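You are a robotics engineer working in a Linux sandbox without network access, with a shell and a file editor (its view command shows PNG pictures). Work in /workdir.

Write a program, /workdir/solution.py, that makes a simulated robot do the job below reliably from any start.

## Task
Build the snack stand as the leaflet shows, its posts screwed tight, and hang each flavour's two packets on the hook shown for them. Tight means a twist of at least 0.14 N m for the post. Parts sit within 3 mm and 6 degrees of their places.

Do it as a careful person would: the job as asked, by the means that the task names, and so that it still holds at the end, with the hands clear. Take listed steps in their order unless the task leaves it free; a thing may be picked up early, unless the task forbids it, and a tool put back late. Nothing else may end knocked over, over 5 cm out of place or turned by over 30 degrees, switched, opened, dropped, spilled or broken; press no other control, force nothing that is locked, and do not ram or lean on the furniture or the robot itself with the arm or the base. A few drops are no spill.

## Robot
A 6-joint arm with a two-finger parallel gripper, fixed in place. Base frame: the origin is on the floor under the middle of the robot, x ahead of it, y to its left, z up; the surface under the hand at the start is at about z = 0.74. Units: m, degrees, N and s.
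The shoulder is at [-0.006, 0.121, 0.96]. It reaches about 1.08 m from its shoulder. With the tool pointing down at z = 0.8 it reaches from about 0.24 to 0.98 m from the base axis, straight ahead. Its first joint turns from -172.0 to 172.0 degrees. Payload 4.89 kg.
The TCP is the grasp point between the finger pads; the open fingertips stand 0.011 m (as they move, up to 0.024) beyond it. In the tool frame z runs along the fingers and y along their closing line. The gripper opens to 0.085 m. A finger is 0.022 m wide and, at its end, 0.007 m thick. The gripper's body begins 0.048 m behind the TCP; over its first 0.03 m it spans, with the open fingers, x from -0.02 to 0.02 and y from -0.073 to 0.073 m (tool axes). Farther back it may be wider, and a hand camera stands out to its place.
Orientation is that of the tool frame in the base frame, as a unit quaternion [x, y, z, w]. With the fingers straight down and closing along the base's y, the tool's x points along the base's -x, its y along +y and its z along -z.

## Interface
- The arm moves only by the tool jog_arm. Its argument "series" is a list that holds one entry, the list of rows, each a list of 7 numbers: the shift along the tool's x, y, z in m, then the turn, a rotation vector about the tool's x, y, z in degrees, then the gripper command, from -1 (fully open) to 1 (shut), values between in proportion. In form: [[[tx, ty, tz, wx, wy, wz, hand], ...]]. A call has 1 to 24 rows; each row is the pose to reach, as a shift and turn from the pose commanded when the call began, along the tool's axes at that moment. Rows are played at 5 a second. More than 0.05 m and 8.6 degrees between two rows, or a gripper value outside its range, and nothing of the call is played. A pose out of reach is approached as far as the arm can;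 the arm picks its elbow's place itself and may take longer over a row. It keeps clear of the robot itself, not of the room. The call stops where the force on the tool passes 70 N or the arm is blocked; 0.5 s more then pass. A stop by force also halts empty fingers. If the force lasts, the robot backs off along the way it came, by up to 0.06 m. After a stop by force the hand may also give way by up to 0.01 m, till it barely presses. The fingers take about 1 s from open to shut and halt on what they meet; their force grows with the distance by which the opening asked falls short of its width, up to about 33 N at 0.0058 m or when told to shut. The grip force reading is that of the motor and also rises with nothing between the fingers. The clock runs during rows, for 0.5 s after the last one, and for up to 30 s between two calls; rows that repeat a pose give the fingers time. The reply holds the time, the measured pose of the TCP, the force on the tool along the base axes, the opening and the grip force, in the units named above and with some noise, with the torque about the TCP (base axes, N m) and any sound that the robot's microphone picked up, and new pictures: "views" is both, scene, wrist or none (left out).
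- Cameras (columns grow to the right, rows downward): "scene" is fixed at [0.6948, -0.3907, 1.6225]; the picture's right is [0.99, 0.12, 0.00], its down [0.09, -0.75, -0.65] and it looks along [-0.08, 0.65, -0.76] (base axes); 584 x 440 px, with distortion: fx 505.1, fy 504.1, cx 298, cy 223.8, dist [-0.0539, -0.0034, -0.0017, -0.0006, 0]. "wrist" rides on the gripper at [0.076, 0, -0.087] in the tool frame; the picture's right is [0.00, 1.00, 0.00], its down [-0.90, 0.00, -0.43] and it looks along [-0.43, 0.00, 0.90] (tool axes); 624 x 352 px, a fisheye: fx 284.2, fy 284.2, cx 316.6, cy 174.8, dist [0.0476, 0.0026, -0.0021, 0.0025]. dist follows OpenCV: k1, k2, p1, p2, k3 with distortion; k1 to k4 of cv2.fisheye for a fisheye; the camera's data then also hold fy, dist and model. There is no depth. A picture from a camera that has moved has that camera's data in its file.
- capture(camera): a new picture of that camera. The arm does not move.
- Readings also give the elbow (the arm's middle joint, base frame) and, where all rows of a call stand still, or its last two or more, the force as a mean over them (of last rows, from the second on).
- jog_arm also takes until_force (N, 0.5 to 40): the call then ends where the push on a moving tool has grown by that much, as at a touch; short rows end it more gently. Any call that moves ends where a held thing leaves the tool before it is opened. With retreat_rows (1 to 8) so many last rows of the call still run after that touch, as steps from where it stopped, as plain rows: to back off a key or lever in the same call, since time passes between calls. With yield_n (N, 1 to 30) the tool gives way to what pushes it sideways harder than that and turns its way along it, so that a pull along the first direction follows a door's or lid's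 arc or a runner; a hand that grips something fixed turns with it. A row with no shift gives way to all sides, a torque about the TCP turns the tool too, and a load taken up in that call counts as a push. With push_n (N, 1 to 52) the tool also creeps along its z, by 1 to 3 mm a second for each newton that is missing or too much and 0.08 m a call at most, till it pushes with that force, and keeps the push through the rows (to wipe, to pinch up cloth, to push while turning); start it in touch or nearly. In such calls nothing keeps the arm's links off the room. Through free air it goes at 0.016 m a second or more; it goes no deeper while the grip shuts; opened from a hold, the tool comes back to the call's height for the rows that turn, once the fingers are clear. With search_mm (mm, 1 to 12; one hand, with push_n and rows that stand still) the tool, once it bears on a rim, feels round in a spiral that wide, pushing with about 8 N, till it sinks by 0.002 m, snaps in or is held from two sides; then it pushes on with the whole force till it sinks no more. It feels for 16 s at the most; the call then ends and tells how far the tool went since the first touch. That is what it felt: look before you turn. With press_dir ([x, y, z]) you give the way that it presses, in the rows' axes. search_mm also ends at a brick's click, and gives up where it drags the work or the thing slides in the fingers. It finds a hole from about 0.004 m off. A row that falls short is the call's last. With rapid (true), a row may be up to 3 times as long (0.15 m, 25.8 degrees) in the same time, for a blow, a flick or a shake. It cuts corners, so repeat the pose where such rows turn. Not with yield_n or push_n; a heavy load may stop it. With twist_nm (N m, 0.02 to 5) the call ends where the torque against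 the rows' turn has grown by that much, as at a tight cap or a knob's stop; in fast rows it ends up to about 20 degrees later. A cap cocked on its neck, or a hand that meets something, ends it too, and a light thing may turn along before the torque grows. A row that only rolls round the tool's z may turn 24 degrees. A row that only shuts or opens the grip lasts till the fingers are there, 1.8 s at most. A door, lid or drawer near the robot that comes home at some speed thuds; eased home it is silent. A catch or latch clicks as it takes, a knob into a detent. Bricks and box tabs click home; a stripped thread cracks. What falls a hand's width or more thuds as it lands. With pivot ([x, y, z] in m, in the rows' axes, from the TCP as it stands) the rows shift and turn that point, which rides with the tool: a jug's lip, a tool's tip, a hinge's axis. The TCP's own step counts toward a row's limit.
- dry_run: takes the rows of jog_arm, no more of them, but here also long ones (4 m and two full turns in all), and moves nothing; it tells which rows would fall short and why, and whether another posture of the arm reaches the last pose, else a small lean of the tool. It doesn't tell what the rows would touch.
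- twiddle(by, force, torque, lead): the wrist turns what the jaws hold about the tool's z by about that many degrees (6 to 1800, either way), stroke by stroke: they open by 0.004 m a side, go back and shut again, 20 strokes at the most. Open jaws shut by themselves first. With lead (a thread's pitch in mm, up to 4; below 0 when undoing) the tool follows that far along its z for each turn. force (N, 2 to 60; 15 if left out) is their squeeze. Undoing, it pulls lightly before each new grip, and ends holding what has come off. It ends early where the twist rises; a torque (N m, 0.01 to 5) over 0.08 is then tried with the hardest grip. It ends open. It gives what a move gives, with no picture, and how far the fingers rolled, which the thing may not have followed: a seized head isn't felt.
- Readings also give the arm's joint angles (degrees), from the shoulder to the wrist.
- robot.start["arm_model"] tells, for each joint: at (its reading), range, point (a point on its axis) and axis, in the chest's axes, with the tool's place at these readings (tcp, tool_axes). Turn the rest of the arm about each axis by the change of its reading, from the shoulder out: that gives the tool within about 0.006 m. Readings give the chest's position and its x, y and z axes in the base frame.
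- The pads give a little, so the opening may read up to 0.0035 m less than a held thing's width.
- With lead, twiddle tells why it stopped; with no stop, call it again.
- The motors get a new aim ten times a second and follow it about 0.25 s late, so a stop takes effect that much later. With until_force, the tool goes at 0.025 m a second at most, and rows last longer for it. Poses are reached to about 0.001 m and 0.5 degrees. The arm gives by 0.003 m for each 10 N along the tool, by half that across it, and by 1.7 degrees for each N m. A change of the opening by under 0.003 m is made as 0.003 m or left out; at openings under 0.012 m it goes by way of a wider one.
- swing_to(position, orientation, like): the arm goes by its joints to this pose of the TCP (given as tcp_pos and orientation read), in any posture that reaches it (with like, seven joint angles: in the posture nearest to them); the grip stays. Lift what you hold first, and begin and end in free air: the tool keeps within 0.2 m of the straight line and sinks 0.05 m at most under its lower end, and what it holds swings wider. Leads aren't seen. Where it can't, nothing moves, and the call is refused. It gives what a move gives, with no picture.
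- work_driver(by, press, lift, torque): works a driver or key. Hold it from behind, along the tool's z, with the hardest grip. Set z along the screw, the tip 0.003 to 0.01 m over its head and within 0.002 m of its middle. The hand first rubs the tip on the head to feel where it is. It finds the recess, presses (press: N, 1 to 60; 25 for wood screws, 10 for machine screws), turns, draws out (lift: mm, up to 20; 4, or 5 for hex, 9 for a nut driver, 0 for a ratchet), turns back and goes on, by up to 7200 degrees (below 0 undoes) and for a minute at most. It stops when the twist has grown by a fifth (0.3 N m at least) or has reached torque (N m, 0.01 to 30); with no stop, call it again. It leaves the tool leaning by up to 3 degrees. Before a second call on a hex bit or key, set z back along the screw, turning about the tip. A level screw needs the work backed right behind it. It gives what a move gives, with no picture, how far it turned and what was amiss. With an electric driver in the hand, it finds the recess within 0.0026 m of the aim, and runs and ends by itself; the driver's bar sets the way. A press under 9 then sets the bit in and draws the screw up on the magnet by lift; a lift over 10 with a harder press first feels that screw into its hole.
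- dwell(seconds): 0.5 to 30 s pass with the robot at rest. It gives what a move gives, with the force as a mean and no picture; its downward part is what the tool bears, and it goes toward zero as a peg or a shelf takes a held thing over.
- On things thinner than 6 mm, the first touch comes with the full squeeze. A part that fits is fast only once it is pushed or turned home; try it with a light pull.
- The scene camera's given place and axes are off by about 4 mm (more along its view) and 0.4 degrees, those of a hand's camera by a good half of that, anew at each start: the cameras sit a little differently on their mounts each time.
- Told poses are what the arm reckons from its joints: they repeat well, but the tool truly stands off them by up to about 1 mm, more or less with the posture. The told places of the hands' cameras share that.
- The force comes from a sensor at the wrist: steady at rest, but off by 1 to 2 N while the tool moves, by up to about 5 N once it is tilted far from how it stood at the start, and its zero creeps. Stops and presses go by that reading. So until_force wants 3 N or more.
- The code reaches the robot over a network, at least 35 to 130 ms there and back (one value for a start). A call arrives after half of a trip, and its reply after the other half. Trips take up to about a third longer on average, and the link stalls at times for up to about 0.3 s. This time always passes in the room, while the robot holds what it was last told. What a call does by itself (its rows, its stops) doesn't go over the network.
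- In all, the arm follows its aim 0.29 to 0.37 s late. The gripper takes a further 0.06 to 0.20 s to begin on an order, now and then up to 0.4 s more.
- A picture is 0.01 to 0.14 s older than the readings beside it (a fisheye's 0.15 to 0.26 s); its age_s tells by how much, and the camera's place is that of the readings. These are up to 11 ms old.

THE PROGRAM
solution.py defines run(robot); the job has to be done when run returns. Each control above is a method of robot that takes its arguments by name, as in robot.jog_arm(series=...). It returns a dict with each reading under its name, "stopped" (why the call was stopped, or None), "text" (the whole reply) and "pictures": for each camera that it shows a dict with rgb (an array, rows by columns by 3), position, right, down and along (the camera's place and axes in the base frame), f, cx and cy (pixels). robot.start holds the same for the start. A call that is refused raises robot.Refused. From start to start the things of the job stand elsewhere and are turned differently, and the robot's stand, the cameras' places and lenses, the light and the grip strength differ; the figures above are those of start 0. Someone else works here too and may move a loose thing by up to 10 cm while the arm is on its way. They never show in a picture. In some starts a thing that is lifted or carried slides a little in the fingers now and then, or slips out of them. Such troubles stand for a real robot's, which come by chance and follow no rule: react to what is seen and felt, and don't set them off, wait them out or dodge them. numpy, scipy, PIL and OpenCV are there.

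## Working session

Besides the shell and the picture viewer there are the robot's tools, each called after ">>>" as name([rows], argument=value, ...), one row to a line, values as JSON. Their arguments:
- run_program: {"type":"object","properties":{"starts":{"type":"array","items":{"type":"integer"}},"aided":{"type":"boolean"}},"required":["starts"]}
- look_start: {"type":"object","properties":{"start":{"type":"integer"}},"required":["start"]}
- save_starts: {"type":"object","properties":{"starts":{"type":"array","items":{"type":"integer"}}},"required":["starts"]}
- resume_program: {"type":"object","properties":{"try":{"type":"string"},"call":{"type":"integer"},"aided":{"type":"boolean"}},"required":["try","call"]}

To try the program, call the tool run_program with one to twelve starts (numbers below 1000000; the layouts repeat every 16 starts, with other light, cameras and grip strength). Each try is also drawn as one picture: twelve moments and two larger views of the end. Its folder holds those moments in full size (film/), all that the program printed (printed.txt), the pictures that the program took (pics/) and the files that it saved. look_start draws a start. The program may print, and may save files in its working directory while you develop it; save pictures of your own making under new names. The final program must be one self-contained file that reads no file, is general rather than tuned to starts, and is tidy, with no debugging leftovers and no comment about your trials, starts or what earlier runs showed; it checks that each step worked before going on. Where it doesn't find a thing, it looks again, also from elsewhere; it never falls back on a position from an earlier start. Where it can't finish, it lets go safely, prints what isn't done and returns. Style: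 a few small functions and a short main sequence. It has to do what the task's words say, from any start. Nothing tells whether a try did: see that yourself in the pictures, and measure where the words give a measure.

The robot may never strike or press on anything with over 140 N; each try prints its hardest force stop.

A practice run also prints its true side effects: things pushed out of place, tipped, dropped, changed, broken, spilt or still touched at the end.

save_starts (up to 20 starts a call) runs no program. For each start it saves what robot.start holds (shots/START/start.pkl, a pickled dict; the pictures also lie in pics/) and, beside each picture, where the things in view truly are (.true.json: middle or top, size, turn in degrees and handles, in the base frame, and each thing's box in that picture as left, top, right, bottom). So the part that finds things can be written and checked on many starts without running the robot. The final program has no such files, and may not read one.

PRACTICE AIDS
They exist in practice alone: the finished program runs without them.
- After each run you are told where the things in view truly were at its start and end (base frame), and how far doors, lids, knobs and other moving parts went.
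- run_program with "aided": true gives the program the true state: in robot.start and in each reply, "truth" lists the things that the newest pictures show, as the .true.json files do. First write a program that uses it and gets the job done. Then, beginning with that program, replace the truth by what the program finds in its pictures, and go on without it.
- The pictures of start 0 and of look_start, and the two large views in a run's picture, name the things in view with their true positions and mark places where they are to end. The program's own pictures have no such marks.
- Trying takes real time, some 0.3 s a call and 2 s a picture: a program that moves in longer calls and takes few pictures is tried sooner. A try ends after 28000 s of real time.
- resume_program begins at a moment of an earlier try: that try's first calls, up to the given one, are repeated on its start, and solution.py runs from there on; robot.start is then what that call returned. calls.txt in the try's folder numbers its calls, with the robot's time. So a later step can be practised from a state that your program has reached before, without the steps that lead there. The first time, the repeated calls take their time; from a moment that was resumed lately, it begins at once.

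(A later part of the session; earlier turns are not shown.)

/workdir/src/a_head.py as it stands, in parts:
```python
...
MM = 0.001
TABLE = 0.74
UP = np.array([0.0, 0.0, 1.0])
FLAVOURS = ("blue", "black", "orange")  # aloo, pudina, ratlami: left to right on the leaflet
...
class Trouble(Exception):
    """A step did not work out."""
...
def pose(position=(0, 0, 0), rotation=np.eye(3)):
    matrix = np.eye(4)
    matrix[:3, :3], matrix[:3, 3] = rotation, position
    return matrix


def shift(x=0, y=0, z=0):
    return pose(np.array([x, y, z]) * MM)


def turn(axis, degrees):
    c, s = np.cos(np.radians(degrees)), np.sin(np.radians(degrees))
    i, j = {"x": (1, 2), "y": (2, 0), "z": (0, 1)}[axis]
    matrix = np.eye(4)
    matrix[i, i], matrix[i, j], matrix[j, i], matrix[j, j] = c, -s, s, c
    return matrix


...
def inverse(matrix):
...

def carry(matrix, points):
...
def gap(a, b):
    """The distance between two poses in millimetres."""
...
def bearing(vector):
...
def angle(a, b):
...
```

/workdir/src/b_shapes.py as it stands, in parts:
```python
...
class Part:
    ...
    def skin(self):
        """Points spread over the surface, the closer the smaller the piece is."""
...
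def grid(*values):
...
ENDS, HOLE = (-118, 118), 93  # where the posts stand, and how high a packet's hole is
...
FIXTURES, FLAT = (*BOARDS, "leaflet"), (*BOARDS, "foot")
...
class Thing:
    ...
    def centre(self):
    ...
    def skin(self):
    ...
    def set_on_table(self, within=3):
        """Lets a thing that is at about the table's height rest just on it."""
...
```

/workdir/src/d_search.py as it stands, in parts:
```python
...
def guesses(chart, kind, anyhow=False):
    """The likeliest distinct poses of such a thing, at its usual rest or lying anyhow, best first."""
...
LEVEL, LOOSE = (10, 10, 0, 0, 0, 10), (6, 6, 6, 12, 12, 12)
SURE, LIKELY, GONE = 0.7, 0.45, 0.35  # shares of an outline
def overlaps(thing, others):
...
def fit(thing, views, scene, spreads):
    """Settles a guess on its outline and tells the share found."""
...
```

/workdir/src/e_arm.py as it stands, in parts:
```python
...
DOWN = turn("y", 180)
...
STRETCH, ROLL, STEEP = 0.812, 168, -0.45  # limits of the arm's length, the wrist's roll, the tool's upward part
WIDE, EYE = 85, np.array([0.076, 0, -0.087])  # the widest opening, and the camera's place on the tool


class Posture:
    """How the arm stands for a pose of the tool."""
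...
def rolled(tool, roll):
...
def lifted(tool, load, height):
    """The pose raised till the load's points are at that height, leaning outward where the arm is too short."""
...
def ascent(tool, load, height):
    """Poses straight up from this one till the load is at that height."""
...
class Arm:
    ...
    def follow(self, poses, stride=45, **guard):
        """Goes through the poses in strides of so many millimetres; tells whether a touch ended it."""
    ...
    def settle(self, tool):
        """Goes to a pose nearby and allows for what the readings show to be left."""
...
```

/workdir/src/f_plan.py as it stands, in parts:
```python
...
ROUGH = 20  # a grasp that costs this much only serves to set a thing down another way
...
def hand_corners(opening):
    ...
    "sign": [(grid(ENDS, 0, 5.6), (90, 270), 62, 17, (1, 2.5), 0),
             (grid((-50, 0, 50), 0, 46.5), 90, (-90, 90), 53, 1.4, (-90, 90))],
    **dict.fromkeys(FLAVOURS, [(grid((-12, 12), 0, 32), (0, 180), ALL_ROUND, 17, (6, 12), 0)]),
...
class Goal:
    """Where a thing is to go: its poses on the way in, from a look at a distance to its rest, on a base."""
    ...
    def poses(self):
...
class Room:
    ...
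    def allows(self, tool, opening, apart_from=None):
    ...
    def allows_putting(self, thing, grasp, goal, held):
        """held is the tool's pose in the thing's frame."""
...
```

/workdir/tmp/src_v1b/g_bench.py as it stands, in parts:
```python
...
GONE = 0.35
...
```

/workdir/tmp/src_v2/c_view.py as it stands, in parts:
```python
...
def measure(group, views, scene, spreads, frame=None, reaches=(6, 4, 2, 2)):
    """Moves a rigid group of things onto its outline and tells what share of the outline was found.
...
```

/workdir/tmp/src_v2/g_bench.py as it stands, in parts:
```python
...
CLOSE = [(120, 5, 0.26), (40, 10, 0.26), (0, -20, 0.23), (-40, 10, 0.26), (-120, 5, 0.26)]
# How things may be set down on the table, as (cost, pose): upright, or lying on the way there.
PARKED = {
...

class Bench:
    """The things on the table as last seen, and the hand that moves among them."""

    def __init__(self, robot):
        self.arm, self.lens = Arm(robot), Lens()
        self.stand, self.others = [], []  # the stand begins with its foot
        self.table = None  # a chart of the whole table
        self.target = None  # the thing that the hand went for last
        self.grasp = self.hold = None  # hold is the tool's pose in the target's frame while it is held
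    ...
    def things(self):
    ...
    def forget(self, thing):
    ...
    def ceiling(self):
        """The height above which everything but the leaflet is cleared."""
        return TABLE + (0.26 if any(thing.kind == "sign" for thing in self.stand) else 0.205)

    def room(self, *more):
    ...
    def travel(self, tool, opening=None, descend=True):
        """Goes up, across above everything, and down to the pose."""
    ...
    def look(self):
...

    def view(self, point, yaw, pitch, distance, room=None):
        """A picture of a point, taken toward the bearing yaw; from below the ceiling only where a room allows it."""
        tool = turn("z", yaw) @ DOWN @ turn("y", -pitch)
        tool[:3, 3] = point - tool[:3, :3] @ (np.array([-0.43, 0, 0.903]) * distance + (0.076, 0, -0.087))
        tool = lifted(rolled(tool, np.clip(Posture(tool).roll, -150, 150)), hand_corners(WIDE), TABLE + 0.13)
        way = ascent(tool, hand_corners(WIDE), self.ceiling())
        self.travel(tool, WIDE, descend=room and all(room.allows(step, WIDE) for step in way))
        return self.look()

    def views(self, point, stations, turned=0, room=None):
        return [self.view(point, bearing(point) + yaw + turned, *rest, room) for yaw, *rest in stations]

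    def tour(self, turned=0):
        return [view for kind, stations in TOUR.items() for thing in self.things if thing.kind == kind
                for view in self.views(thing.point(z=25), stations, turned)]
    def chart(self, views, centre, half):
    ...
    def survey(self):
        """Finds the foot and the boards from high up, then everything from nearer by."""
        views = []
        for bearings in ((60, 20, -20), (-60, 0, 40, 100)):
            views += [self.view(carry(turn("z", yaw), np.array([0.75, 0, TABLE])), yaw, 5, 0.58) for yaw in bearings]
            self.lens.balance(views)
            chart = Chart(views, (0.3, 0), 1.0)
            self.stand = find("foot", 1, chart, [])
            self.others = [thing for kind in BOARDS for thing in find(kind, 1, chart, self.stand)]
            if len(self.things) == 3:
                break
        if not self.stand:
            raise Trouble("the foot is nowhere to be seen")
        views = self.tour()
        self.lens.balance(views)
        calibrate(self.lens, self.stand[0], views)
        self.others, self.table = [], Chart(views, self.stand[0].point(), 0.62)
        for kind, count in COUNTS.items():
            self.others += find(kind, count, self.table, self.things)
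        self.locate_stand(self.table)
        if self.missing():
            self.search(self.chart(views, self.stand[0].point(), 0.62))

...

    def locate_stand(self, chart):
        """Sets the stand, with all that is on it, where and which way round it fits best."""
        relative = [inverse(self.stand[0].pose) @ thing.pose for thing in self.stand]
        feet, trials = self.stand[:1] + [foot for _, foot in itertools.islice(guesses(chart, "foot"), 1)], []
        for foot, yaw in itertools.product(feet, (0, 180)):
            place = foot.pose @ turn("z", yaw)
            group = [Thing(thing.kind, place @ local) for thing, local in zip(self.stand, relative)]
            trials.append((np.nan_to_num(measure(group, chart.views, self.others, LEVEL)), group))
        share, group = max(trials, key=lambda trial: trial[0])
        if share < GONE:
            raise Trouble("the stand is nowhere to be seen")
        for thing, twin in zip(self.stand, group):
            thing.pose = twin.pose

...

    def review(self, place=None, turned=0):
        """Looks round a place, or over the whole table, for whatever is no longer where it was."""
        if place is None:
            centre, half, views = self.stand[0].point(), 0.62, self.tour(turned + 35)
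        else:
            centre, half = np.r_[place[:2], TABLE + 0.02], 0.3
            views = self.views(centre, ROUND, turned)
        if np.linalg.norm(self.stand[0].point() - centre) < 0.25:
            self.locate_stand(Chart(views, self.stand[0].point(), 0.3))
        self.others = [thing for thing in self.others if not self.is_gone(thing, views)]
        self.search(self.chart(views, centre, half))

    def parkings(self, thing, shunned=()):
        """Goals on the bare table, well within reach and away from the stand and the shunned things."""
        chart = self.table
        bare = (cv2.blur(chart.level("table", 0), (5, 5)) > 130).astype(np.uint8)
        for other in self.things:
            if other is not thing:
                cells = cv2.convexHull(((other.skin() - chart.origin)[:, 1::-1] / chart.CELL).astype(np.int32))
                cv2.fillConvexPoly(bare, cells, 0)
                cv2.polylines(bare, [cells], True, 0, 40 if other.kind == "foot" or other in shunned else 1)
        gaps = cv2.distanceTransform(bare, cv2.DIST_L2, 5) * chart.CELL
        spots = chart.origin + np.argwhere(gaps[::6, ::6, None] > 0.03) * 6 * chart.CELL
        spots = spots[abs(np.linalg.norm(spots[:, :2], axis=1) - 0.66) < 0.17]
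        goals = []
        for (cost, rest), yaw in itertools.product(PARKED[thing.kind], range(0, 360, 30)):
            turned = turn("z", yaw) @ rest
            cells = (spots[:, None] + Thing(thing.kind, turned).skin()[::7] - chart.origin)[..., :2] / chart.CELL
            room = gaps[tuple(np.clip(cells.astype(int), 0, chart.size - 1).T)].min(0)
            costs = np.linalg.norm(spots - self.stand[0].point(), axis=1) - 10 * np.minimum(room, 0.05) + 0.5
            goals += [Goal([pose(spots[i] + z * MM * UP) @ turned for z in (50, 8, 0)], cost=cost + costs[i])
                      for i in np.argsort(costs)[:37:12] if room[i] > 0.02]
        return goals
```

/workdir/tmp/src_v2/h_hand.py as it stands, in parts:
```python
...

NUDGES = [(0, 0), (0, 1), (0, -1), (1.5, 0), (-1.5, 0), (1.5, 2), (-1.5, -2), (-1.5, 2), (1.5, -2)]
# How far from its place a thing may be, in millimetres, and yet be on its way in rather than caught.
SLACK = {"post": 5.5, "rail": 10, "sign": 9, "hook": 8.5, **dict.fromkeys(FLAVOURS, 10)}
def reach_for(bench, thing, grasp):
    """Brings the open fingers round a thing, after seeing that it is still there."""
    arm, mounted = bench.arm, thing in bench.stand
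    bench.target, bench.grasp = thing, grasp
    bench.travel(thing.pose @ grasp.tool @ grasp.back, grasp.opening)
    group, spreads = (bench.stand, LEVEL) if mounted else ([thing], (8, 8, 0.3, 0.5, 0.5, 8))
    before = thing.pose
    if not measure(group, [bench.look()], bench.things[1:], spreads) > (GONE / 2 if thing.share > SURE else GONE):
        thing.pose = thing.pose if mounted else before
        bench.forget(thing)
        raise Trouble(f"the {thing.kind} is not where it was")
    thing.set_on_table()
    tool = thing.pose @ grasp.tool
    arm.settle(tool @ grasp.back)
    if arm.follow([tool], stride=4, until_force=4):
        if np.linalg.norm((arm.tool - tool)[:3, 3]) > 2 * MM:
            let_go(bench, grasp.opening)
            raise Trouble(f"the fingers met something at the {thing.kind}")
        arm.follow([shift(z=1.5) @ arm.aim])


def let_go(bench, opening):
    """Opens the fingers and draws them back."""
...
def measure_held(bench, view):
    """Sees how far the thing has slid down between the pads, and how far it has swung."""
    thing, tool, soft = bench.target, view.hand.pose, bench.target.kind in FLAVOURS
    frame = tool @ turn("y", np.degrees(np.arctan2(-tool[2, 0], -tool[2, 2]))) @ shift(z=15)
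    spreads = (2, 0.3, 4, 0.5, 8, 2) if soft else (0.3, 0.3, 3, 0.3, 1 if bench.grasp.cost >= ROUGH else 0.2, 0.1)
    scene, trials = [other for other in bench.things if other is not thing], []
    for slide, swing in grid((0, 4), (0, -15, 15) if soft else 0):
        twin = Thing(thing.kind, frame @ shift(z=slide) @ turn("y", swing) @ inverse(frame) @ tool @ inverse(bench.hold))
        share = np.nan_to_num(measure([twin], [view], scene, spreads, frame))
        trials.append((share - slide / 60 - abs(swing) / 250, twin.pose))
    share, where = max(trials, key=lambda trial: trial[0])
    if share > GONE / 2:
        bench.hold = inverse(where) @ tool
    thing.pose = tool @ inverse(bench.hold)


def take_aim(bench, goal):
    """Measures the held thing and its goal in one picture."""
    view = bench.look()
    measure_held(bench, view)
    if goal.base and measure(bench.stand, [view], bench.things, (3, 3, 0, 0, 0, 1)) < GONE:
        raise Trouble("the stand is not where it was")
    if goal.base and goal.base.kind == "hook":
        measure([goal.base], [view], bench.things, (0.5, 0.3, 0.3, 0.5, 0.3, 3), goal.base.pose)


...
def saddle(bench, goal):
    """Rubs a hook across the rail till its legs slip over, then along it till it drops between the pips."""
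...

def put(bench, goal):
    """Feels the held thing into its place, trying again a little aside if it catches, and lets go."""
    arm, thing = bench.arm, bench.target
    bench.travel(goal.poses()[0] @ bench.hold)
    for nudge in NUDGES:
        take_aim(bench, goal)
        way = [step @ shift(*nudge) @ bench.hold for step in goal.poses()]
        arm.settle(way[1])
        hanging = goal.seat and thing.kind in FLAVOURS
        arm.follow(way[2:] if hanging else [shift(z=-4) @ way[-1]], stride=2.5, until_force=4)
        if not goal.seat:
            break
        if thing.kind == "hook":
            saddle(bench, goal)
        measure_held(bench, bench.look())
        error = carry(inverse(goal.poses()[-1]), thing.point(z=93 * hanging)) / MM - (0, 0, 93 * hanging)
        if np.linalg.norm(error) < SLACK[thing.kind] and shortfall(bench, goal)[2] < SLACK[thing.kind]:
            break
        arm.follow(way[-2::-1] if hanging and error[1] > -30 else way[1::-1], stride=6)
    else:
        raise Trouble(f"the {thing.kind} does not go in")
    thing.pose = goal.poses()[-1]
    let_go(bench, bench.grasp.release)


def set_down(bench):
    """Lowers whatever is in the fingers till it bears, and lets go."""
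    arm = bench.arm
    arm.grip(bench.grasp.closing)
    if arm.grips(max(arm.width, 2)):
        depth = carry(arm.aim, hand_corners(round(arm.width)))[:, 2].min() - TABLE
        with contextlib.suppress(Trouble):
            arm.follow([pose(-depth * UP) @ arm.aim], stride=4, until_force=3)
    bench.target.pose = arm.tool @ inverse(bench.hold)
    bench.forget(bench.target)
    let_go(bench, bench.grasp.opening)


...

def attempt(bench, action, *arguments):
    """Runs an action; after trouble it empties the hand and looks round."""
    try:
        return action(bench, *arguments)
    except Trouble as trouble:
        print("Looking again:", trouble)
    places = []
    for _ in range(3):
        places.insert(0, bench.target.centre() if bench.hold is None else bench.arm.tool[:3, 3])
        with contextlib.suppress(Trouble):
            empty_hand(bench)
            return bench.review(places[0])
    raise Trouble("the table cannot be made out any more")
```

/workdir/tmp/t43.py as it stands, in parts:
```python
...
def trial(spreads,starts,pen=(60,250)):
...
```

```bash
cd /workdir && cat tmp/t45.py tmp/t46.py tmp/t42.py tmp/t41.py; ls runs | tail -40; cat runs/011_start10/log.txt | tail -60
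```

```text
import sys; sys.path.insert(0,'dev')
from data import *
g=loadsrc(); globals().update({k:v for k,v in g.items() if not k.startswith('__') and k not in('crop',)})
np.set_printoptions(suppress=True,precision=2,linewidth=200)
R={}; H=[]
for d in sorted(glob.glob('/workdir/runs/011_*')):
    r=Run(g,d); cnt={}
    for rec in r.records:
        if rec['who'] in('take_aim','inspect') and rec['group'][0][0]=='foot':
            N=len(rec['group']); key=(rec['who'],N); cnt[key]=cnt.get(key,0)+1
            if cnt[key]>2 or N>13: continue
            V=[r.view(n) for n in rec['views']]; scene=r.things(rec['scene'])
            for name,kinds in (('frame',('foot','post','rail')),):
                G=r.things(rec['group']); F=[t for t in G if t.kind in kinds]
                sh=measure(F,V,scene+G,(3,3,0,0,0,1))
                G2=r.things(rec['group']); D=shift(25,15,0)
                for t in G2: t.pose=D@t.pose
                bad=measure([t for t in G2 if t.kind in kinds],V,scene+G2,(3,3,0,0,0,1))
                R.setdefault((rec['who'],'early' if N<7 else 'packets' if N<13 else 'sign'),[]).append((sh,bad,rec['share']))
            if rec['who']=='inspect' and N>=7:
                T=[t for n in rec['views'] for t in r.replies[n].get('truth',[]) if t['name']=='saddle hook']
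                for h in [t for t in G if t.kind=='hook']:
                    pk=min(scene,key=lambda t:np.linalg.norm(t.centre()-h.centre()))
                    t=min(T,key=lambda t:np.linalg.norm(h.centre()-t['centre']))
                    if np.linalg.norm(h.centre()-t['centre'])>.01 or np.linalg.norm(pk.centre()[:2]-h.centre()[:2])>.04: continue
                    sh=measure([h],V,scene+G,(1,1,1,4,1,4),h.pose@shift(z=-20))
                    tt=from_truth(g,t); e=carry(inverse(tt.pose),h.point(0,-82,-7.5))/MM-(0,-82,-7.5)
                    H.append([*e,t['tilt'],sh])
for k,v in sorted(R.items()):
    v=np.array(v); print(k,len(v),'true',np.sort(v[:,0])[[0,1,2,len(v)//2,-1]],'shifted',np.sort(np.nan_to_num(v[:,1]))[[len(v)//2,-3,-2,-1]],'old',np.sort(v[:,2])[:3])
H=np.array(H); print(len(H),'tip err mean',H[:,:3].mean(0),'sd',H[:,:3].std(0),'max',abs(H[:,:3]).max(0),'share',np.sort(H[:,4])[[0,1,2,3,len(H)//2]]); print(H[np.argsort(-abs(H[:,2]))[:6]])
import sys; sys.path.insert(0,'dev')
from data import *
g=loadsrc(); globals().update({k:v for k,v in g.items() if not k.startswith('__') and k not in('crop',)})
np.set_printoptions(suppress=True,precision=2,linewidth=200)
C=[]
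for d in sorted(glob.glob('/workdir/runs/011_*')):
    r=Run(g,d); cnt={}
    for rec in r.records:
        if rec['who']=='inspect' and rec['group'][0][0]=='foot':
            N=len(rec['group']); cnt[N]=cnt.get(N,0)+1
            if cnt[N]>1 or not 7<=N<=12: continue
            V=[r.view(n) for n in rec['views']]; scene=r.things(rec['scene']); G=r.things(rec['group'])
            T=[t for n in rec['views'] for t in r.replies[n].get('truth',[]) if t['name']=='saddle hook']
            for h in [t for t in G if t.kind=='hook']:
                t=min(T,key=lambda t:np.linalg.norm(h.centre()-t['centre']))
                pk=min(scene,key=lambda t:np.linalg.norm(t.centre()-h.centre()))
                if np.linalg.norm(h.centre()-t['centre'])>.01 or np.linalg.norm(pk.centre()[:2]-h.centre()[:2])>.04: continue
                C.append((V,[x for x in scene+G if x is not h and x is not pk],pk,h,t,G[0]))
print(len(C))
def go(name,tilts,spreads,withpk=True,reaches=(6,4,2,2)):
    H=[];ims=[]
    for V,scene,pk,h,t,foot in C:
        x=min(SEATS,key=lambda x:np.linalg.norm(foot.point(x,37.5,159)-h.point())); tr=[]
        for a in tilts:
            piv=foot.pose@shift(x,37.5,139); tw=Thing('hook',piv@turn('x',a)@shift(z=20)@turn('x',2))
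            sh=measure([tw],V,scene+[pk]*withpk,spreads,piv,reaches); tr.append((sh,tw))
        sh,tw=max(tr,key=lambda t:t[0]); tt=from_truth(g,t); e=carry(inverse(tt.pose),tw.point(0,-82,-7.5))/MM-(0,-82,-7.5)
        H.append([*e,t['tilt'],sh]); ims.append((V,tw,tt))
    H=np.array(H); print(name,'mean',H[:,:3].mean(0),'sd',H[:,:3].std(0),'max',abs(H[:,:3]).max(0),'share',np.sort(H[:,4])[[0,1,len(H)//2]],'z by tilt',[(k,H[H[:,3]==k,2].mean().round(1)) for k in sorted(set(H[:,3]))])
    return H,ims
go('one',[0],(1,1,1,4,1,4)); H,ims=go('multi',[0,3,6],(1,1,1,4,1,4)); go('multi tight',[0,3,6],(1,.5,.5,4,.5,4)); go('multi loose',[0,3,6],(4,4,4,4,4,4))
out=[]
for i in list(np.argsort(-abs(H[:,2]))[:2])+[0,5]:
    V,tw,tt=ims[i]
    for v in V: out.append(crop(g,v,overlay(g,v,[tw],4),tw.centre(),4,400,360))
mosaic(out,4,'tmp/o.png')
import sys; sys.path.insert(0,'dev')
from data import *
g=loadsrc()
for d in sorted(glob.glob('/workdir/runs/%s_*'%sys.argv[1])):
    try: r=Run(g,d)
    except Exception as e: continue
    foot=None; out=[]; last=None
    for n in sorted(r.replies):
        T=r.replies[n].get('truth',[])
        for t in T:
            if t['name']=='stand foot': foot=from_truth(g,t)
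        if foot is None: continue
        loc=lambda t:(g['carry'](g['inverse'](foot.pose),np.array(t['centre']))*1000)
        rail=[t for t in T if t['name']=='hook rail' and abs(loc(t)[2]-151)<3 and abs(loc(t)[1]-37)<5]
        if not rail: continue
        hooks=[t for t in T if t['name']=='saddle hook' and abs(loc(t)[2]-156)<5 and abs(loc(t)[1])<5]
        pk=[t for t in T if 'packet' in t['name'] and t['name']!='packet board' and abs(loc(t)[2]-102)<7 and abs(loc(t)[1])<50]
        sign=[t for t in T if t['name']=='head sign' and abs(loc(t)[2]-196)<3 and abs(loc(t)[1]-37)<8]
        key=(rail[0]['tilt'],len(hooks),len(pk),len(sign))
        if last is None or key[0]!=last[0] or key[3]>last[3]:
            out.append(f"n{n} rail t{rail[0]['tilt']} y{loc(rail[0])[1]-37.5:+.1f} h{[t['tilt'] for t in hooks]} p{len(pk)}"+(f" SIGN t{sign[0]['tilt']} y{loc(sign[0])[1]-37.5:+.1f} z{loc(sign[0])[2]-195.5:+.1f}" if sign else ''))
            last=key
    print(d.split('/')[-1],' | '.join(out[:4]+out[-2:]*(len(out)>5)))
import sys; sys.path.insert(0,'dev')
from data import *
g=loadsrc()
r=Run(g,sys.argv[1]); ns=list(map(int,sys.argv[2:]))
ims=[cv2.resize(overlay(g,r.view(n),[],2),None,fx=.5,fy=.5,interpolation=cv2.INTER_AREA) for n in ns]
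mosaic(ims,2,'tmp/o.png',ns)
for n in ns: print(n,[(t['name'][:6],t['centre'],t['tilt']) for t in r.replies[n]['truth'] if t['name'][:4] in('aloo','sadd') or 'rail' in t['name']])
007_start14
007_start15
007_start20
007_start26
007_start31
008_start1
008_start10
008_start12
008_start2
008_start4
008_start7
009_start32
009_start33
009_start34
009_start35
009_start37
009_start38
009_start39
009_start41
009_start43
009_start44
009_start46
009_start47
010_start33
010_start36
010_start42
010_start45
010_start54
011_start0
011_start1
011_start10
011_start11
011_start13
011_start15
011_start3
011_start4
011_start5
011_start7
011_start8
011_start9
[762 1734s cpu  75] PRINT Looking again: the sign is not in its place
[762 1734s cpu  75] empty_hand carried None hold False
[762 1734s cpu  75] review (array([0.74, 0.4 , 0.94]),)
[773 1759s cpu  76]     locate_stand footx13 v5 share 0.43 step [-0.11  0.09  0.    0.    0.    0.03] err [-0.46  0.49  0.5 ] 0.2deg 
[773 1759s cpu  77]     locate_stand footx13 v5 share 0.08 step [ 0.53 -0.69  0.    0.    0.    0.  ] err [ 0.19 -0.28  0.5 ] 179.8deg 
[773 1759s cpu  77]     locate_stand footx13 v5 share 0.40 step [ 3.44 -0.69  0.    0.    0.   -0.69] err [-0.47  0.48  0.5 ] 0.2deg 
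[773 1759s cpu  77]     locate_stand footx13 v5 share 0.08 step [ 3.96 -1.37  0.    0.    0.   -0.73] err [ 0.05 -0.2   0.5 ] 179.8deg 
[773 1759s cpu  77]     is_gone hook boardx1 v5 share 0.95 step [-0.94 -0.64 -0.13 -0.2   0.12  0.03]  
[773 1759s cpu  78]     is_gone packet boardx1 v5 share 0.97 step [ 0.13  0.47 -0.38  0.19  0.59  0.06] err [ 0.75  0.82 -0.38] 0.6deg 
[773 1759s cpu  78]     is_gone leafletx1 v5 share 0.90 step [-0.32 -0.02  0.2  -0.6   0.    0.04] err [ 0.41  0.44 -0.29] 0.8deg 
[773 1759s cpu  78]     is_gone signx1 v5 share 0.82 step [-0.14 -0.93  0.7  -0.02  0.65  0.3 ] err [0.19 0.02 0.13] 10.0deg 
[773 1759s cpu  78] search {}
[773 1759s cpu  78]    still missing {}
[773 1759s cpu  78] take sign@[0.744, 0.396, 0.935] up5 cost 0.0 lean 5 roll 68
[776 1771s cpu  78]     reach_for signx1 v[776] share 0.83 step [-0.36 -0.88  0.   -0.07  0.32  0.27] err [-0.03  0.07 -0.57] 10.2deg 
[781 1780s cpu  78]    lifted width 4.0 force 18.8 [0.3, -0.8, -2.4]
[781 1780s cpu  78] put sign [0.746, 0.397, 0.899] up0 lean 0
[785 1784s cpu  78]     held sign v785 step(tool) [ 0.01 -0.02 -0.22  0.05  0.01 -0.01] share 0.93 err [-0.73  0.79 -0.97] 0.1deg d[-1.  1. -1.] t0
[785 1784s cpu  78]     take_aim footx13 v[785] share 0.33 step [-0.15  0.34  0.    0.    0.   -0.09] err [-0.61  0.83  0.5 ] 0.1deg 
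[785 1784s cpu  78] PRINT Looking again: the stand is not where it was
[785 1784s cpu  78] empty_hand carried 4 hold True
[785 1784s cpu  78] put park [0.585, 0.237, 0.74] up0 lean 0
[789 1790s cpu  78]     held sign v789 step(tool) [-0.04 -0.16  0.21 -0.07 -0.01 -0.01] share 0.95 err [-0.01  0.11 -1.19] 0.4deg d[-0.  0. -1.] t0
[791 1793s cpu  78]     settle left [ 0.2   0.21 -2.02 -0.06  0.15  0.24]
[792 1794s cpu  78]    jog_arm | tcp_pos: [0.5611, 0.2811, 0.8209] | contact_force: [-0.6, 0.0, 3.1] | ft_torque: [0.0, -0.06, 0.01] | gripper_width: 0.004 | gripper_force: 18.4 | stopped in row 3: the force on the tool changed by as much as was asked; the commanded pose now lies on the row's line, as far along as the tool got
[794 1797s cpu  78] review (array([0.71, 0.43, 1.01]),)
[805 1819s cpu  79]     locate_stand footx13 v5 share 0.48 step [ 0.15 -0.19  0.    0.    0.    0.05] err [-0.46  0.64  0.5 ] 0.2deg 
[805 1819s cpu  79]     locate_stand footx13 v5 share 0.08 step [ 0.71 -0.56  0.    0.    0.    0.14] err [0.1  0.27 0.5 ] 179.7deg 
[805 1819s cpu  80]     locate_stand footx13 v5 share 0.49 step [-2.2   2.02  0.    0.    0.   -0.71] err [-0.39  0.62  0.5 ] 0.2deg 
[805 1819s cpu  80]     locate_stand footx13 v5 share 0.08 step [-1.73  1.67  0.    0.    0.   -0.64] err [0.09 0.27 0.5 ] 179.7deg 
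[805 1819s cpu  80]     is_gone hook boardx1 v5 share 0.95 step [-0.74 -0.69 -0.21 -0.11  0.21  0.11]  
[805 1819s cpu  80]     is_gone packet boardx1 v5 share 0.97 step [ 0.46  0.63 -0.6   0.14  0.58  0.13] err [ 1.08  0.98 -0.6 ] 0.6deg 
[805 1819s cpu  80]     is_gone leafletx1 v5 share 0.96 step [-0.26 -0.05  0.14 -0.48 -0.09  0.06] err [ 0.47  0.41 -0.35] 0.7deg 
[805 1819s cpu  80]     is_gone signx1 v5 share 0.54 step [-1.52 -0.46  0.26  0.51  0.16 -0.34] err [-0.27 -0.45 -8.24] 5.2deg 
[805 1819s cpu  80] search {}
[805 1819s cpu  80]    still missing {}
[805 1819s cpu  80] take sign@[0.584, 0.236, 0.786] up5 cost 0.0 lean 5 roll 74
[809 1832s cpu  80]     reach_for signx1 v[809] share 0.83 step [-0.51 -0.18 -0.    0.08 -0.26  0.06] err [-0.5  -0.84  1.17] 8.1deg 
[811 1834s cpu  80]     settle left [ 0.37 -1.03  0.41  0.05 -0.04 -0.17]
[814 1841s cpu  80]    lifted width 4.0 force 18.3 [-0.2, -0.4, -1.8]
[814 1841s cpu  80] put sign [0.746, 0.397, 0.899] up0 lean 0
[815 1843s cpu  80]    jog_arm | tcp_pos: [0.5583, 0.2771, 0.956] | contact_force: [-0.4, -0.6, -0.3] | ft_torque: [0.09, -0.03, 0.02] | gripper_width: 0.0 | gripper_force: 17.5 | stopped in row 6: the held thing left the tool; the commanded pose is now the measured one
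[815 1843s cpu  80] PRINT Looking again: the thing has slipped out of the fingers
[815 1843s cpu  80] empty_hand carried 4 hold True
[815 1843s cpu  80] set_down 
[818 1848s cpu  80] review (array([0.56, 0.28, 0.96]),)
[828 1869s cpu  81]     locate_stand footx13 v5 share 0.56 step [-0.07 -0.08  0.    0.    0.    0.03] err [-0.45  0.54  0.5 ] 0.2deg 
[828 1869s cpu  82]     locate_stand footx13 v5 share 0.12 step [-0.11  0.04  0.    0.    0.   -0.02] err [-0.5   0.66  0.5 ] 179.8deg 
[828 1869s cpu  82]     locate_stand footx13 v5 share 0.10 step [4.83 5.12 0.   0.   0.   0.88] err [-19.31 -19.98   0.5 ] 2.5deg 
[828 1869s cpu  82]     locate_stand footx13 v5 share 0.07 step [0.65 3.61 0.   0.   0.   3.43] err [-23.49 -21.49   0.5 ] 179.9deg 
[828 1869s cpu  82]     is_gone hook boardx1 v5 share 0.96 step [-1.07 -0.39 -0.02 -0.36  0.14 -0.02]  
[828 1869s cpu  82]     is_gone packet boardx1 v5 share 1.00 step [-0.34  0.05 -0.46 -0.34  0.72  0.21] err [ 0.27  0.41 -0.46] 0.8deg 
[828 1869s cpu  82]     is_gone leafletx1 v5 share 0.97 step [-0.06  0.13  0.1  -0.16 -0.2   0.1 ]  
[828 1869s cpu  82] search {'sign': 1}
[828 1869s cpu  85]    find_anyhow sign 3 [820, 822, 824, 826, 828] ['sign@[0.576, 0.244, 0.786] up5 0.75 d[-0.  0.  1.] t4']
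[847 1903s cpu  86]    find_anyhow sign 1 [831, 835, 839, 843, 847] ['sign@[0.575, 0.244, 0.786] up5 0.76 d[-1.  0.  1.] t4']
[847 1903s cpu  86]    still missing {}
[848 1905s cpu  86] PRINT Not done: sign
[848 1905s cpu  86] end
[848 1905s cpu  87] PRINT calls 848 cpu 87
```

```bash
cd /workdir && python3 - <<'EOF'
import re
p='src/g_bench.py'; s=open(p).read()
def rep(a,b):
    global s
    assert s.count(a)==1,(a,s.count(a))
    s=s.replace(a,b)
rep(s[s.index('# How things may be set down'):s.index('class Bench')],'''# How things may be set down on the table, as (cost, turn): upright, or lying on the way there.
# The raised sign leaves space for the fingers that hold it by a socket.
PARKED = {
    "post": [(0, shift())],
    "rail": [(0, shift()), (10, turn("x", 90)), (10, turn("x", -90))],
    "sign": [(0, shift()), (5, shift(z=5.5)), (10, turn("x", 97)), (10, turn("x", -97))],
    "hook": [(0, turn("x", 7)), (10, turn("x", -90)), (10, turn("y", 90)), (10, turn("y", -90))],
    **dict.fromkeys(FLAVOURS, [(0, shift())] + [(10, turn("x", side) @ shift(z=-54)) for side in (-90, 90)]),
}


''')
rep('''        return TABLE + (0.26 if any(thing.kind == "sign" for thing in self.stand) else 0.205)
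''','''        crowned = any(thing.kind == "sign" and thing.point()[2] > TABLE + 0.1 for thing in self.things)
        return TABLE + (0.26 if crowned else 0.205)
''')
rep(s[s.index('    def view(self, point'):s.index('    def views(self')],'''    def view(self, point, yaw, pitch, distance, room=None):
        """A picture of a point, toward the bearing yaw as far as there is space; from low down only in a room."""
        aside, corners = (yaw - bearing(point) + 180) % 360 - 180, hand_corners(WIDE)
        for share in (1, 0.75, 0.5, 0.25, 0):
            tool = turn("z", bearing(point) + share * aside) @ DOWN @ turn("y", -pitch)
            tool[:3, 3] = point - tool[:3, :3] @ (EYE + distance * SIGHT)
            tool = lifted(rolled(tool, np.clip(Posture(tool).roll, -150, 150)), corners, TABLE + 0.13)
            way = ascent(tool, corners, self.ceiling())
            if not self.stand or self.room().allows(way[-1], WIDE):
                break
        self.travel(tool, WIDE, descend=room and all(room.allows(step, WIDE) for step in way))
        return self.look()

''')
rep('''        for bearings in ((60, 20, -20), (-60, 0, 40, 100)):
            views += [self.view(carry(turn("z", yaw), np.array([0.75, 0, TABLE])), yaw, 5, 0.58) for yaw in bearings]
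''','''        for radius, bearings in ((0.75, (60, 20, -20)), (0.62, (-35, 0, 35, 68))):
            self.stand = []
            views += [self.view(carry(turn("z", yaw), np.array([radius, 0, TABLE])), yaw, 5, 0.58) for yaw in bearings]
''')
rep(s[s.index('    def locate_stand'):s.index('    def review')],'''    def move_stand(self, place):
        step = place @ inverse(self.stand[0].pose)
        for thing in self.stand:
            thing.pose = step @ thing.pose

    def align_stand(self, views, spreads=(3, 3, 0, 0, 0, 1)):
        """Corrects the stand's place by its foot, posts and rail, and tells what share of them was found."""
        frame = [thing for thing in self.stand if thing.kind in ("foot", "post", "rail")]
        twins = [Thing(thing.kind, thing.pose) for thing in frame]
        share = measure(twins, views, [thing for thing in self.things if thing not in frame], spreads)
        if share > GONE:
            self.move_stand(twins[0].pose)
        return share

    def locate_stand(self, chart):
        """Sets the stand, with all that is on it, where and which way round it fits best."""
        known, trials = self.stand[0].pose, []
        for place in [known] + [foot.pose for _, foot in itertools.islice(guesses(chart, "foot"), 1)]:
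            for yaw in (0, 180):
                self.move_stand(place @ turn("z", yaw))
                trials.append((np.nan_to_num(self.align_stand(chart.views, LEVEL)), self.stand[0].pose))
        share, place = max(trials, key=lambda trial: trial[0])
        self.move_stand(place if share > GONE else known)
        if not share > GONE:
            raise Trouble("the stand is nowhere to be seen")

    def is_gone(self, thing, views):
        """Whether the views should show the thing where it was, and do not; follows it if it was only nudged."""
        scene, twin = [other for other in self.things[1:] if other is not thing], Thing(thing.kind, thing.pose)
        share = measure([Thing(thing.kind, thing.pose)], views, scene, (1, 1, 1, 1, 1, 1), reaches=(3, 2))
        nudged = fit(twin, views, scene, LEVEL if thing.kind in FIXTURES else LOOSE) > max(share + 0.1, 0.6)
        if nudged and not overlaps(twin, [other for other in scene if other.kind == thing.kind]):
            thing.pose = twin.pose
            return False
        return share < GONE

''')
rep('''            turned = turn("z", yaw) @ rest
''','''            turned = turn("z", yaw) @ shift(z=-(Thing(thing.kind, pose()).skin() @ rest[2, :3]).min() / MM) @ rest
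''')
open(p,'w').write(s)
p='src/e_arm.py'; s=open(p).read()
rep('''WIDE, EYE = 85, np.array([0.076, 0, -0.087])  # the widest opening, and the camera's place on the tool
''','''EYE, SIGHT = np.array([0.076, 0, -0.087]), np.array([-0.43, 0, 0.903])  # the camera's place and view on the tool
WIDE = 85  # the widest opening
''')
open(p,'w').write(s)
p='src/f_plan.py'; s=open(p).read()
rep('(-90, 90), 53, 1.4,','(-90, 90), 53, 1,')
open(p,'w').write(s)

p='src/h_hand.py'; s=open(p).read()
rep('''NUDGES = [(0, 0), (0, 1), (0, -1), (1.5, 0), (-1.5, 0), (1.5, 2), (-1.5, -2), (-1.5, 2), (1.5, -2)]
''','''# Offsets in millimetres to try in turn, when setting a thing on from above and when threading a packet.
NUDGES = [(0, 0), (0, 1), (0, -1), (1.5, 0), (-1.5, 0), (1.5, 2), (-1.5, -2), (-1.5, 2), (1.5, -2)]
THREADINGS = [(0, 0, 0), (0, 0, -2.5), (0, 0, 2.5), (2.5, 0, -1), (-2.5, 0, -1), (0, 0, -5)]
''')
rep(s[s.index('    arm, mounted = bench.arm'):s.index('    thing.set_on_table()\n    tool')],'''    arm, twin = bench.arm, Thing(thing.kind, thing.pose)
    bench.target, bench.grasp = thing, grasp
    bench.travel(thing.pose @ grasp.tool @ grasp.back, grasp.opening)
    views, scene = [bench.look()], [other for other in bench.things[1:] if other is not thing]
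    if thing in bench.stand:
        if bench.align_stand(views, LEVEL) < GONE:
            raise Trouble("the stand is not where it was")
    elif measure([twin], views, scene, (8, 8, 0.3, 0.5, 0.5, 8)) > (GONE / 2 if thing.share > SURE else GONE):
        thing.pose = twin.pose
    else:
        bench.forget(thing)
        raise Trouble(f"the {thing.kind} is not where it was")
''')
rep('np.linalg.norm((arm.tool - tool)[:3, 3]) > 2 * MM','gap(arm.tool, tool) > 2')
rep(s[s.index('    spreads = (2, 0.3, 4'):s.index('    share, where = max')],'''    spreads = (0.5, 0.3, 4, 0.5, 8, 2) if soft else (0.3, 0.3, 3, 0.3, 2 if bench.grasp.cost >= ROUGH else 0.2, 0.1)
    scene, trials = [other for other in bench.things if other is not thing], []
    held = inverse(frame) @ tool @ inverse(bench.hold)
    for slide, swing in grid((0, 4), (0, -15, 15, -35, 35, -55, 55, -75, 75) if soft else 0):
        twin = Thing(thing.kind, frame @ shift(z=slide) @ turn("y", swing) @ held)
        share = np.nan_to_num(measure([twin], [view], scene, spreads, frame))
        trials.append((share - slide / 60 - min(abs(swing), 35) / 250, twin.pose))
''')
rep('''    if goal.base and measure(bench.stand, [view], bench.things, (3, 3, 0, 0, 0, 1)) < GONE:
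        raise Trouble("the stand is not where it was")
''','''    swung = angle(bench.hold[:3, 2], bench.grasp.tool[:3, 2]) > 10
    if swung and not bench.room().allows_putting(bench.target, bench.grasp, goal, bench.hold):
        raise Trouble(f"the {bench.target.kind} has swung in the fingers")
    if goal.base and bench.align_stand([view]) < GONE:
        raise Trouble("the stand is not where it was")
''')
rep(s[s.index('def put(bench'):s.index('def set_down')],'''def has_gone_in(bench, goal):
    """Looks whether the held thing is as good as in its place."""
    thing, rest = bench.target, goal.poses()[-1]
    measure_held(bench, bench.look())
    mark = shift(z=HOLE if thing.kind in FLAVOURS else 0)
    return gap(thing.pose @ mark, rest @ mark) < SLACK[thing.kind] and angle(thing.pose[:3, 2], rest[:3, 2]) < 20


def put(bench, goal):
    """Feels the held thing into its place, trying again a little aside if it catches, and lets go."""
    arm, thing = bench.arm, bench.target
    hanging = goal.base and thing.kind in FLAVOURS
    bench.travel(goal.poses()[0] @ bench.hold)
    for nudge in THREADINGS if hanging else NUDGES:
        take_aim(bench, goal)
        way = [step @ bench.hold for step in goal.poses()]
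        aside = pose(goal.poses()[-1][:3, :3] @ shift(*nudge)[:3, 3])
        way = [aside @ step for step in way[:3]] + way[3:]
        arm.settle(way[1])
        arm.follow(way[2:] if hanging else [shift(z=-4) @ way[-1]], stride=2.5, until_force=4)
        if goal.base and thing.kind == "hook":
            saddle(bench, goal)
        if not goal.base or has_gone_in(bench, goal):
            break
        arm.follow([step for step in way[::-1] if gap(step, way[-1]) > gap(arm.tool, way[-1])], stride=6)
    else:
        raise Trouble(f"the {thing.kind} does not go in")
    thing.pose = goal.poses()[-1]
    thing.set_on_table(within=8)
    let_go(bench, bench.grasp.release)


''')
s=s[:s.index('\n\ndef attempt')]
open(p,'w').write(s)
EOF
cat > src/i_job.py <<'EOF'


# ---------------------------------------------------------------- the stand

class Seat:
    """A place on the foot's frame for one thing that comes from above and rests on the seats below."""

    def __init__(self, name, kind, place, heights, below=()):
        self.name, self.kind, self.place, self.heights, self.below = name, kind, place, heights, below
        self.thing, self.done = None, False

    def goals(self, bench):
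        yaws = {"post": range(0, 360, 30), "hook": [0]}.get(self.kind, (0, 180))
        return [Goal([self.place @ shift(z=z) @ turn("z", yaw) for z in self.heights], bench.stand[0], self)
                for yaw in yaws]

    def sittings(self, bench):
        """The poses that the thing may have here: a load tips the rail forward on its pins."""
        axis = bench.stand[0].pose @ shift(0, 37.5, 139)
        return [axis @ turn("x", lean) @ shift(0, -37.5, -139) @ self.place for lean in (0, 3, 6)]

    def holds(self, bench, thing):
        offsets = [carry(inverse(sitting), thing.point()) / MM for sitting in self.sittings(bench)]
        return angle(thing.pose[:3, 2], UP) < 10 and any((abs(offset) < (3.5, 3, 2.5)).all() for offset in offsets)

    def shows(self, bench, thing, views):
        """Measures the thing in these views and tells whether it sits here."""
        scene, twins = [other for other in bench.things if other is not thing], self.sittings(bench)
        twins = [Thing(self.kind, sitting) for sitting in twins]
        shares = [np.nan_to_num(measure([twin], views, scene, (4, 4, 4, 4, 4, 4))) for twin in twins]
        thing.pose = twins[np.argmax(shares)].pose
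        return max(shares) > GONE and self.holds(bench, thing)

    def inspect(self, bench, thing):
        """Sees from two sides, and if need be from two more, whether the thing sits here."""
        point, facing, views = thing.centre(), bearing(bench.stand[0].pose[:3, 1]), []
        for sides, pitch in (((-45, 45), 10), ((-65, 65), 22)):
            views += [bench.view(point, facing + side, pitch, 0.25) for side in sides]
            bench.align_stand(views)
            if self.shows(bench, thing, views):
                return True
        return False

    def mount(self, bench, thing):
        bench.forget(thing)
        bench.stand.append(thing)
        self.thing = thing

    def vacate(self, bench):
        bench.stand.remove(self.thing)
        bench.others.append(self.thing)
        self.thing, self.done = None, False

    def finish(self, bench):
        """What is left to do once the thing is in."""
EOF
python3 tmp/t41.py 011_start10 789 797 >/dev/null; grep -n "park" runs/011_start10/log.txt | tail -3
```

```text
427:[686 1585s cpu  68] put park [0.585, 0.237, 0.74] up0 lean 0
450:[719 1650s cpu  71] put park [0.585, 0.237, 0.74] up0 lean 0
496:[785 1784s cpu  78] put park [0.585, 0.237, 0.74] up0 lean 0
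```

View /workdir/tmp/o.png

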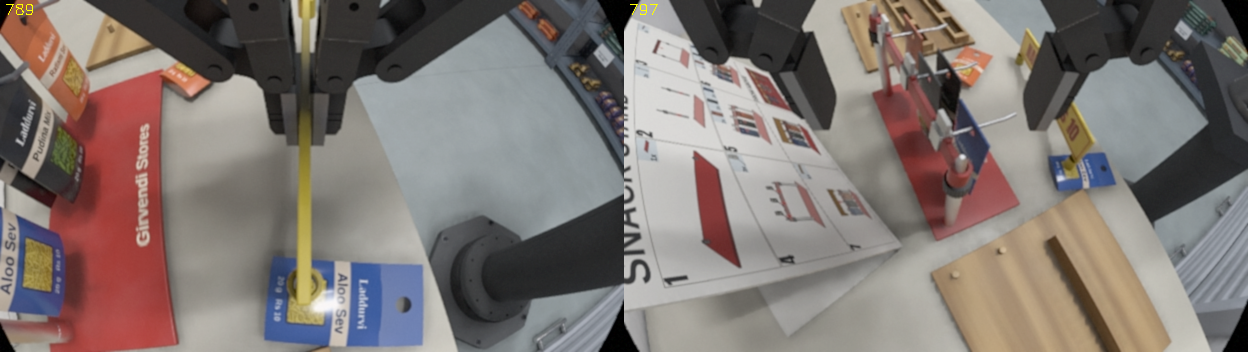

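```bash
cd /workdir && wc -l src/* && cat src/h_hand.py && cat src/i_job.py | tail -20 && ls tmp/src_v2
```

```text
   86 src/a_head.py
  138 src/b_shapes.py
  253 src/c_view.py
  212 src/d_search.py
  143 src/e_arm.py
  176 src/f_plan.py
  203 src/g_bench.py
  160 src/h_hand.py
   55 src/i_job.py
 1426 total


# ---------------------------------------------------------------- handling

# Offsets in millimetres to try in turn, when setting a thing on from above and when threading a packet.
NUDGES = [(0, 0), (0, 1), (0, -1), (1.5, 0), (-1.5, 0), (1.5, 2), (-1.5, -2), (-1.5, 2), (1.5, -2)]
THREADINGS = [(0, 0, 0), (0, 0, -2.5), (0, 0, 2.5), (2.5, 0, -1), (-2.5, 0, -1), (0, 0, -5)]
# How far from its place a thing may be, in millimetres, and yet be on its way in rather than caught.
SLACK = {"post": 5.5, "rail": 10, "sign": 9, "hook": 8.5, **dict.fromkeys(FLAVOURS, 10)}


def reach_for(bench, thing, grasp):
    """Brings the open fingers round a thing, after seeing that it is still there."""
    arm, twin = bench.arm, Thing(thing.kind, thing.pose)
    bench.target, bench.grasp = thing, grasp
    bench.travel(thing.pose @ grasp.tool @ grasp.back, grasp.opening)
    views, scene = [bench.look()], [other for other in bench.things[1:] if other is not thing]
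    if thing in bench.stand:
        if bench.align_stand(views, LEVEL) < GONE:
            raise Trouble("the stand is not where it was")
    elif measure([twin], views, scene, (8, 8, 0.3, 0.5, 0.5, 8)) > (GONE / 2 if thing.share > SURE else GONE):
        thing.pose = twin.pose
    else:
        bench.forget(thing)
        raise Trouble(f"the {thing.kind} is not where it was")
    thing.set_on_table()
    tool = thing.pose @ grasp.tool
    arm.settle(tool @ grasp.back)
    if arm.follow([tool], stride=4, until_force=4):
        if gap(arm.tool, tool) > 2:
            let_go(bench, grasp.opening)
            raise Trouble(f"the fingers met something at the {thing.kind}")
        arm.follow([shift(z=1.5) @ arm.aim])


def let_go(bench, opening):
    """Opens the fingers and draws them back."""
    bench.hold = None
    bench.arm.grip(opening)
    bench.arm.follow([bench.arm.aim @ bench.grasp.back], stride=10)


def take(bench, thing, grasp):
    arm = bench.arm
    reach_for(bench, thing, grasp)
    x, _, z = carry(inverse(thing.pose @ grasp.tool), arm.tool[:3, 3]) / MM
    arm.grip(grasp.closing)
    if not arm.grips(grasp.width):
        let_go(bench, grasp.opening)
        bench.forget(thing)
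        raise Trouble(f"the fingers did not close on the {thing.kind}")
    bench.hold, thing.share = grasp.tool @ shift(x, 0, z), 0
    if arm.follow([shift(z=30) @ arm.aim], stride=4, until_force=15):
        raise Trouble(f"the {thing.kind} is caught")
    arm.carried = grasp.width


def measure_held(bench, view):
    """Sees how far the thing has slid down between the pads, and how far it has swung."""
    thing, tool, soft = bench.target, view.hand.pose, bench.target.kind in FLAVOURS
    frame = tool @ turn("y", np.degrees(np.arctan2(-tool[2, 0], -tool[2, 2]))) @ shift(z=15)
    spreads = (0.5, 0.3, 4, 0.5, 8, 2) if soft else (0.3, 0.3, 3, 0.3, 2 if bench.grasp.cost >= ROUGH else 0.2, 0.1)
    scene, trials = [other for other in bench.things if other is not thing], []
    held = inverse(frame) @ tool @ inverse(bench.hold)
    for slide, swing in grid((0, 4), (0, -15, 15, -35, 35, -55, 55, -75, 75) if soft else 0):
        twin = Thing(thing.kind, frame @ shift(z=slide) @ turn("y", swing) @ held)
        share = np.nan_to_num(measure([twin], [view], scene, spreads, frame))
        trials.append((share - slide / 60 - min(abs(swing), 35) / 250, twin.pose))
    share, where = max(trials, key=lambda trial: trial[0])
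    if share > GONE / 2:
        bench.hold = inverse(where) @ tool
    thing.pose = tool @ inverse(bench.hold)


def take_aim(bench, goal):
    """Measures the held thing and its goal in one picture."""
    view = bench.look()
    measure_held(bench, view)
    swung = angle(bench.hold[:3, 2], bench.grasp.tool[:3, 2]) > 10
    if swung and not bench.room().allows_putting(bench.target, bench.grasp, goal, bench.hold):
        raise Trouble(f"the {bench.target.kind} has swung in the fingers")
    if goal.base and bench.align_stand([view]) < GONE:
        raise Trouble("the stand is not where it was")
    if goal.base and goal.base.kind == "hook":
        measure([goal.base], [view], bench.things, (0.5, 0.3, 0.3, 0.5, 0.3, 3), goal.base.pose)


def shortfall(bench, goal):
    """How far the held thing is from its rest, in millimetres along the goal's axes."""
    return carry(inverse(goal.poses()[-1]), (bench.arm.tool @ inverse(bench.hold))[:3, 3]) / MM


def touch_down(bench, goal):
    bench.arm.follow([shift(z=-4 - shortfall(bench, goal)[2]) @ bench.arm.aim], stride=2.5, until_force=4)


def saddle(bench, goal):
    """Rubs a hook across the rail till its legs slip over, then along it till it drops between the pips."""
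    along, across, _ = goal.poses()[-1][:3, :3].T * MM
    for sweep, height in [(2.5 * across, SLACK["hook"])] * 3 + [(4 * along, 2)]:
        if height < shortfall(bench, goal)[2] < (30 if height > 2 else SLACK["hook"]):
            bench.arm.rub(sweep)
            touch_down(bench, goal)


def has_gone_in(bench, goal):
    """Looks whether the held thing is as good as in its place."""
    thing, rest = bench.target, goal.poses()[-1]
    measure_held(bench, bench.look())
    mark = shift(z=HOLE if thing.kind in FLAVOURS else 0)
    return gap(thing.pose @ mark, rest @ mark) < SLACK[thing.kind] and angle(thing.pose[:3, 2], rest[:3, 2]) < 20


def put(bench, goal):
    """Feels the held thing into its place, trying again a little aside if it catches, and lets go."""
    arm, thing = bench.arm, bench.target
    hanging = goal.base and thing.kind in FLAVOURS
    bench.travel(goal.poses()[0] @ bench.hold)
    for nudge in THREADINGS if hanging else NUDGES:
        take_aim(bench, goal)
        way = [step @ bench.hold for step in goal.poses()]
        aside = pose(goal.poses()[-1][:3, :3] @ shift(*nudge)[:3, 3])
        way = [aside @ step for step in way[:3]] + way[3:]
        arm.settle(way[1])
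        arm.follow(way[2:] if hanging else [shift(z=-4) @ way[-1]], stride=2.5, until_force=4)
        if goal.base and thing.kind == "hook":
            saddle(bench, goal)
        if not goal.base or has_gone_in(bench, goal):
            break
        arm.follow([step for step in way[::-1] if gap(step, way[-1]) > gap(arm.tool, way[-1])], stride=6)
    else:
        raise Trouble(f"the {thing.kind} does not go in")
    thing.pose = goal.poses()[-1]
    thing.set_on_table(within=8)
    let_go(bench, bench.grasp.release)


def set_down(bench):
    """Lowers whatever is in the fingers till it bears, and lets go."""
    arm = bench.arm
    arm.grip(bench.grasp.closing)
    if arm.grips(max(arm.width, 2)):
        depth = carry(arm.aim, hand_corners(round(arm.width)))[:, 2].min() - TABLE
        with contextlib.suppress(Trouble):
            arm.follow([pose(-depth * UP) @ arm.aim], stride=4, until_force=3)
    bench.target.pose = arm.tool @ inverse(bench.hold)
    bench.forget(bench.target)
    let_go(bench, bench.grasp.opening)


def empty_hand(bench):
    """Parks what is still safely held, or else lets go where the hand is."""
    arm, thing = bench.arm, bench.target
    if arm.carried and arm.grips(arm.carried):
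        room, goals = bench.room(), sorted(bench.parkings(thing), key=lambda goal: goal.cost)
        goal = next((goal for goal in goals if room.allows_putting(thing, bench.grasp, goal, bench.hold)), None)
        if goal:
            put(bench, goal)
    if bench.hold is not None:
        set_down(bench)
        point, facing, views = thing.centre(), bearing(bench.stand[0].pose[:3, 1]), []
        for sides, pitch in (((-45, 45), 10), ((-65, 65), 22)):
            views += [bench.view(point, facing + side, pitch, 0.25) for side in sides]
            bench.align_stand(views)
            if self.shows(bench, thing, views):
                return True
        return False

    def mount(self, bench, thing):
        bench.forget(thing)
        bench.stand.append(thing)
        self.thing = thing

    def vacate(self, bench):
        bench.stand.remove(self.thing)
        bench.others.append(self.thing)
        self.thing, self.done = None, False

    def finish(self, bench):
        """What is left to do once the thing is in."""
a_head.py
b_shapes.py
c_view.py
d_search.py
e_arm.py
f_plan.py
g_bench.py
h_hand.py
i_job.py
```

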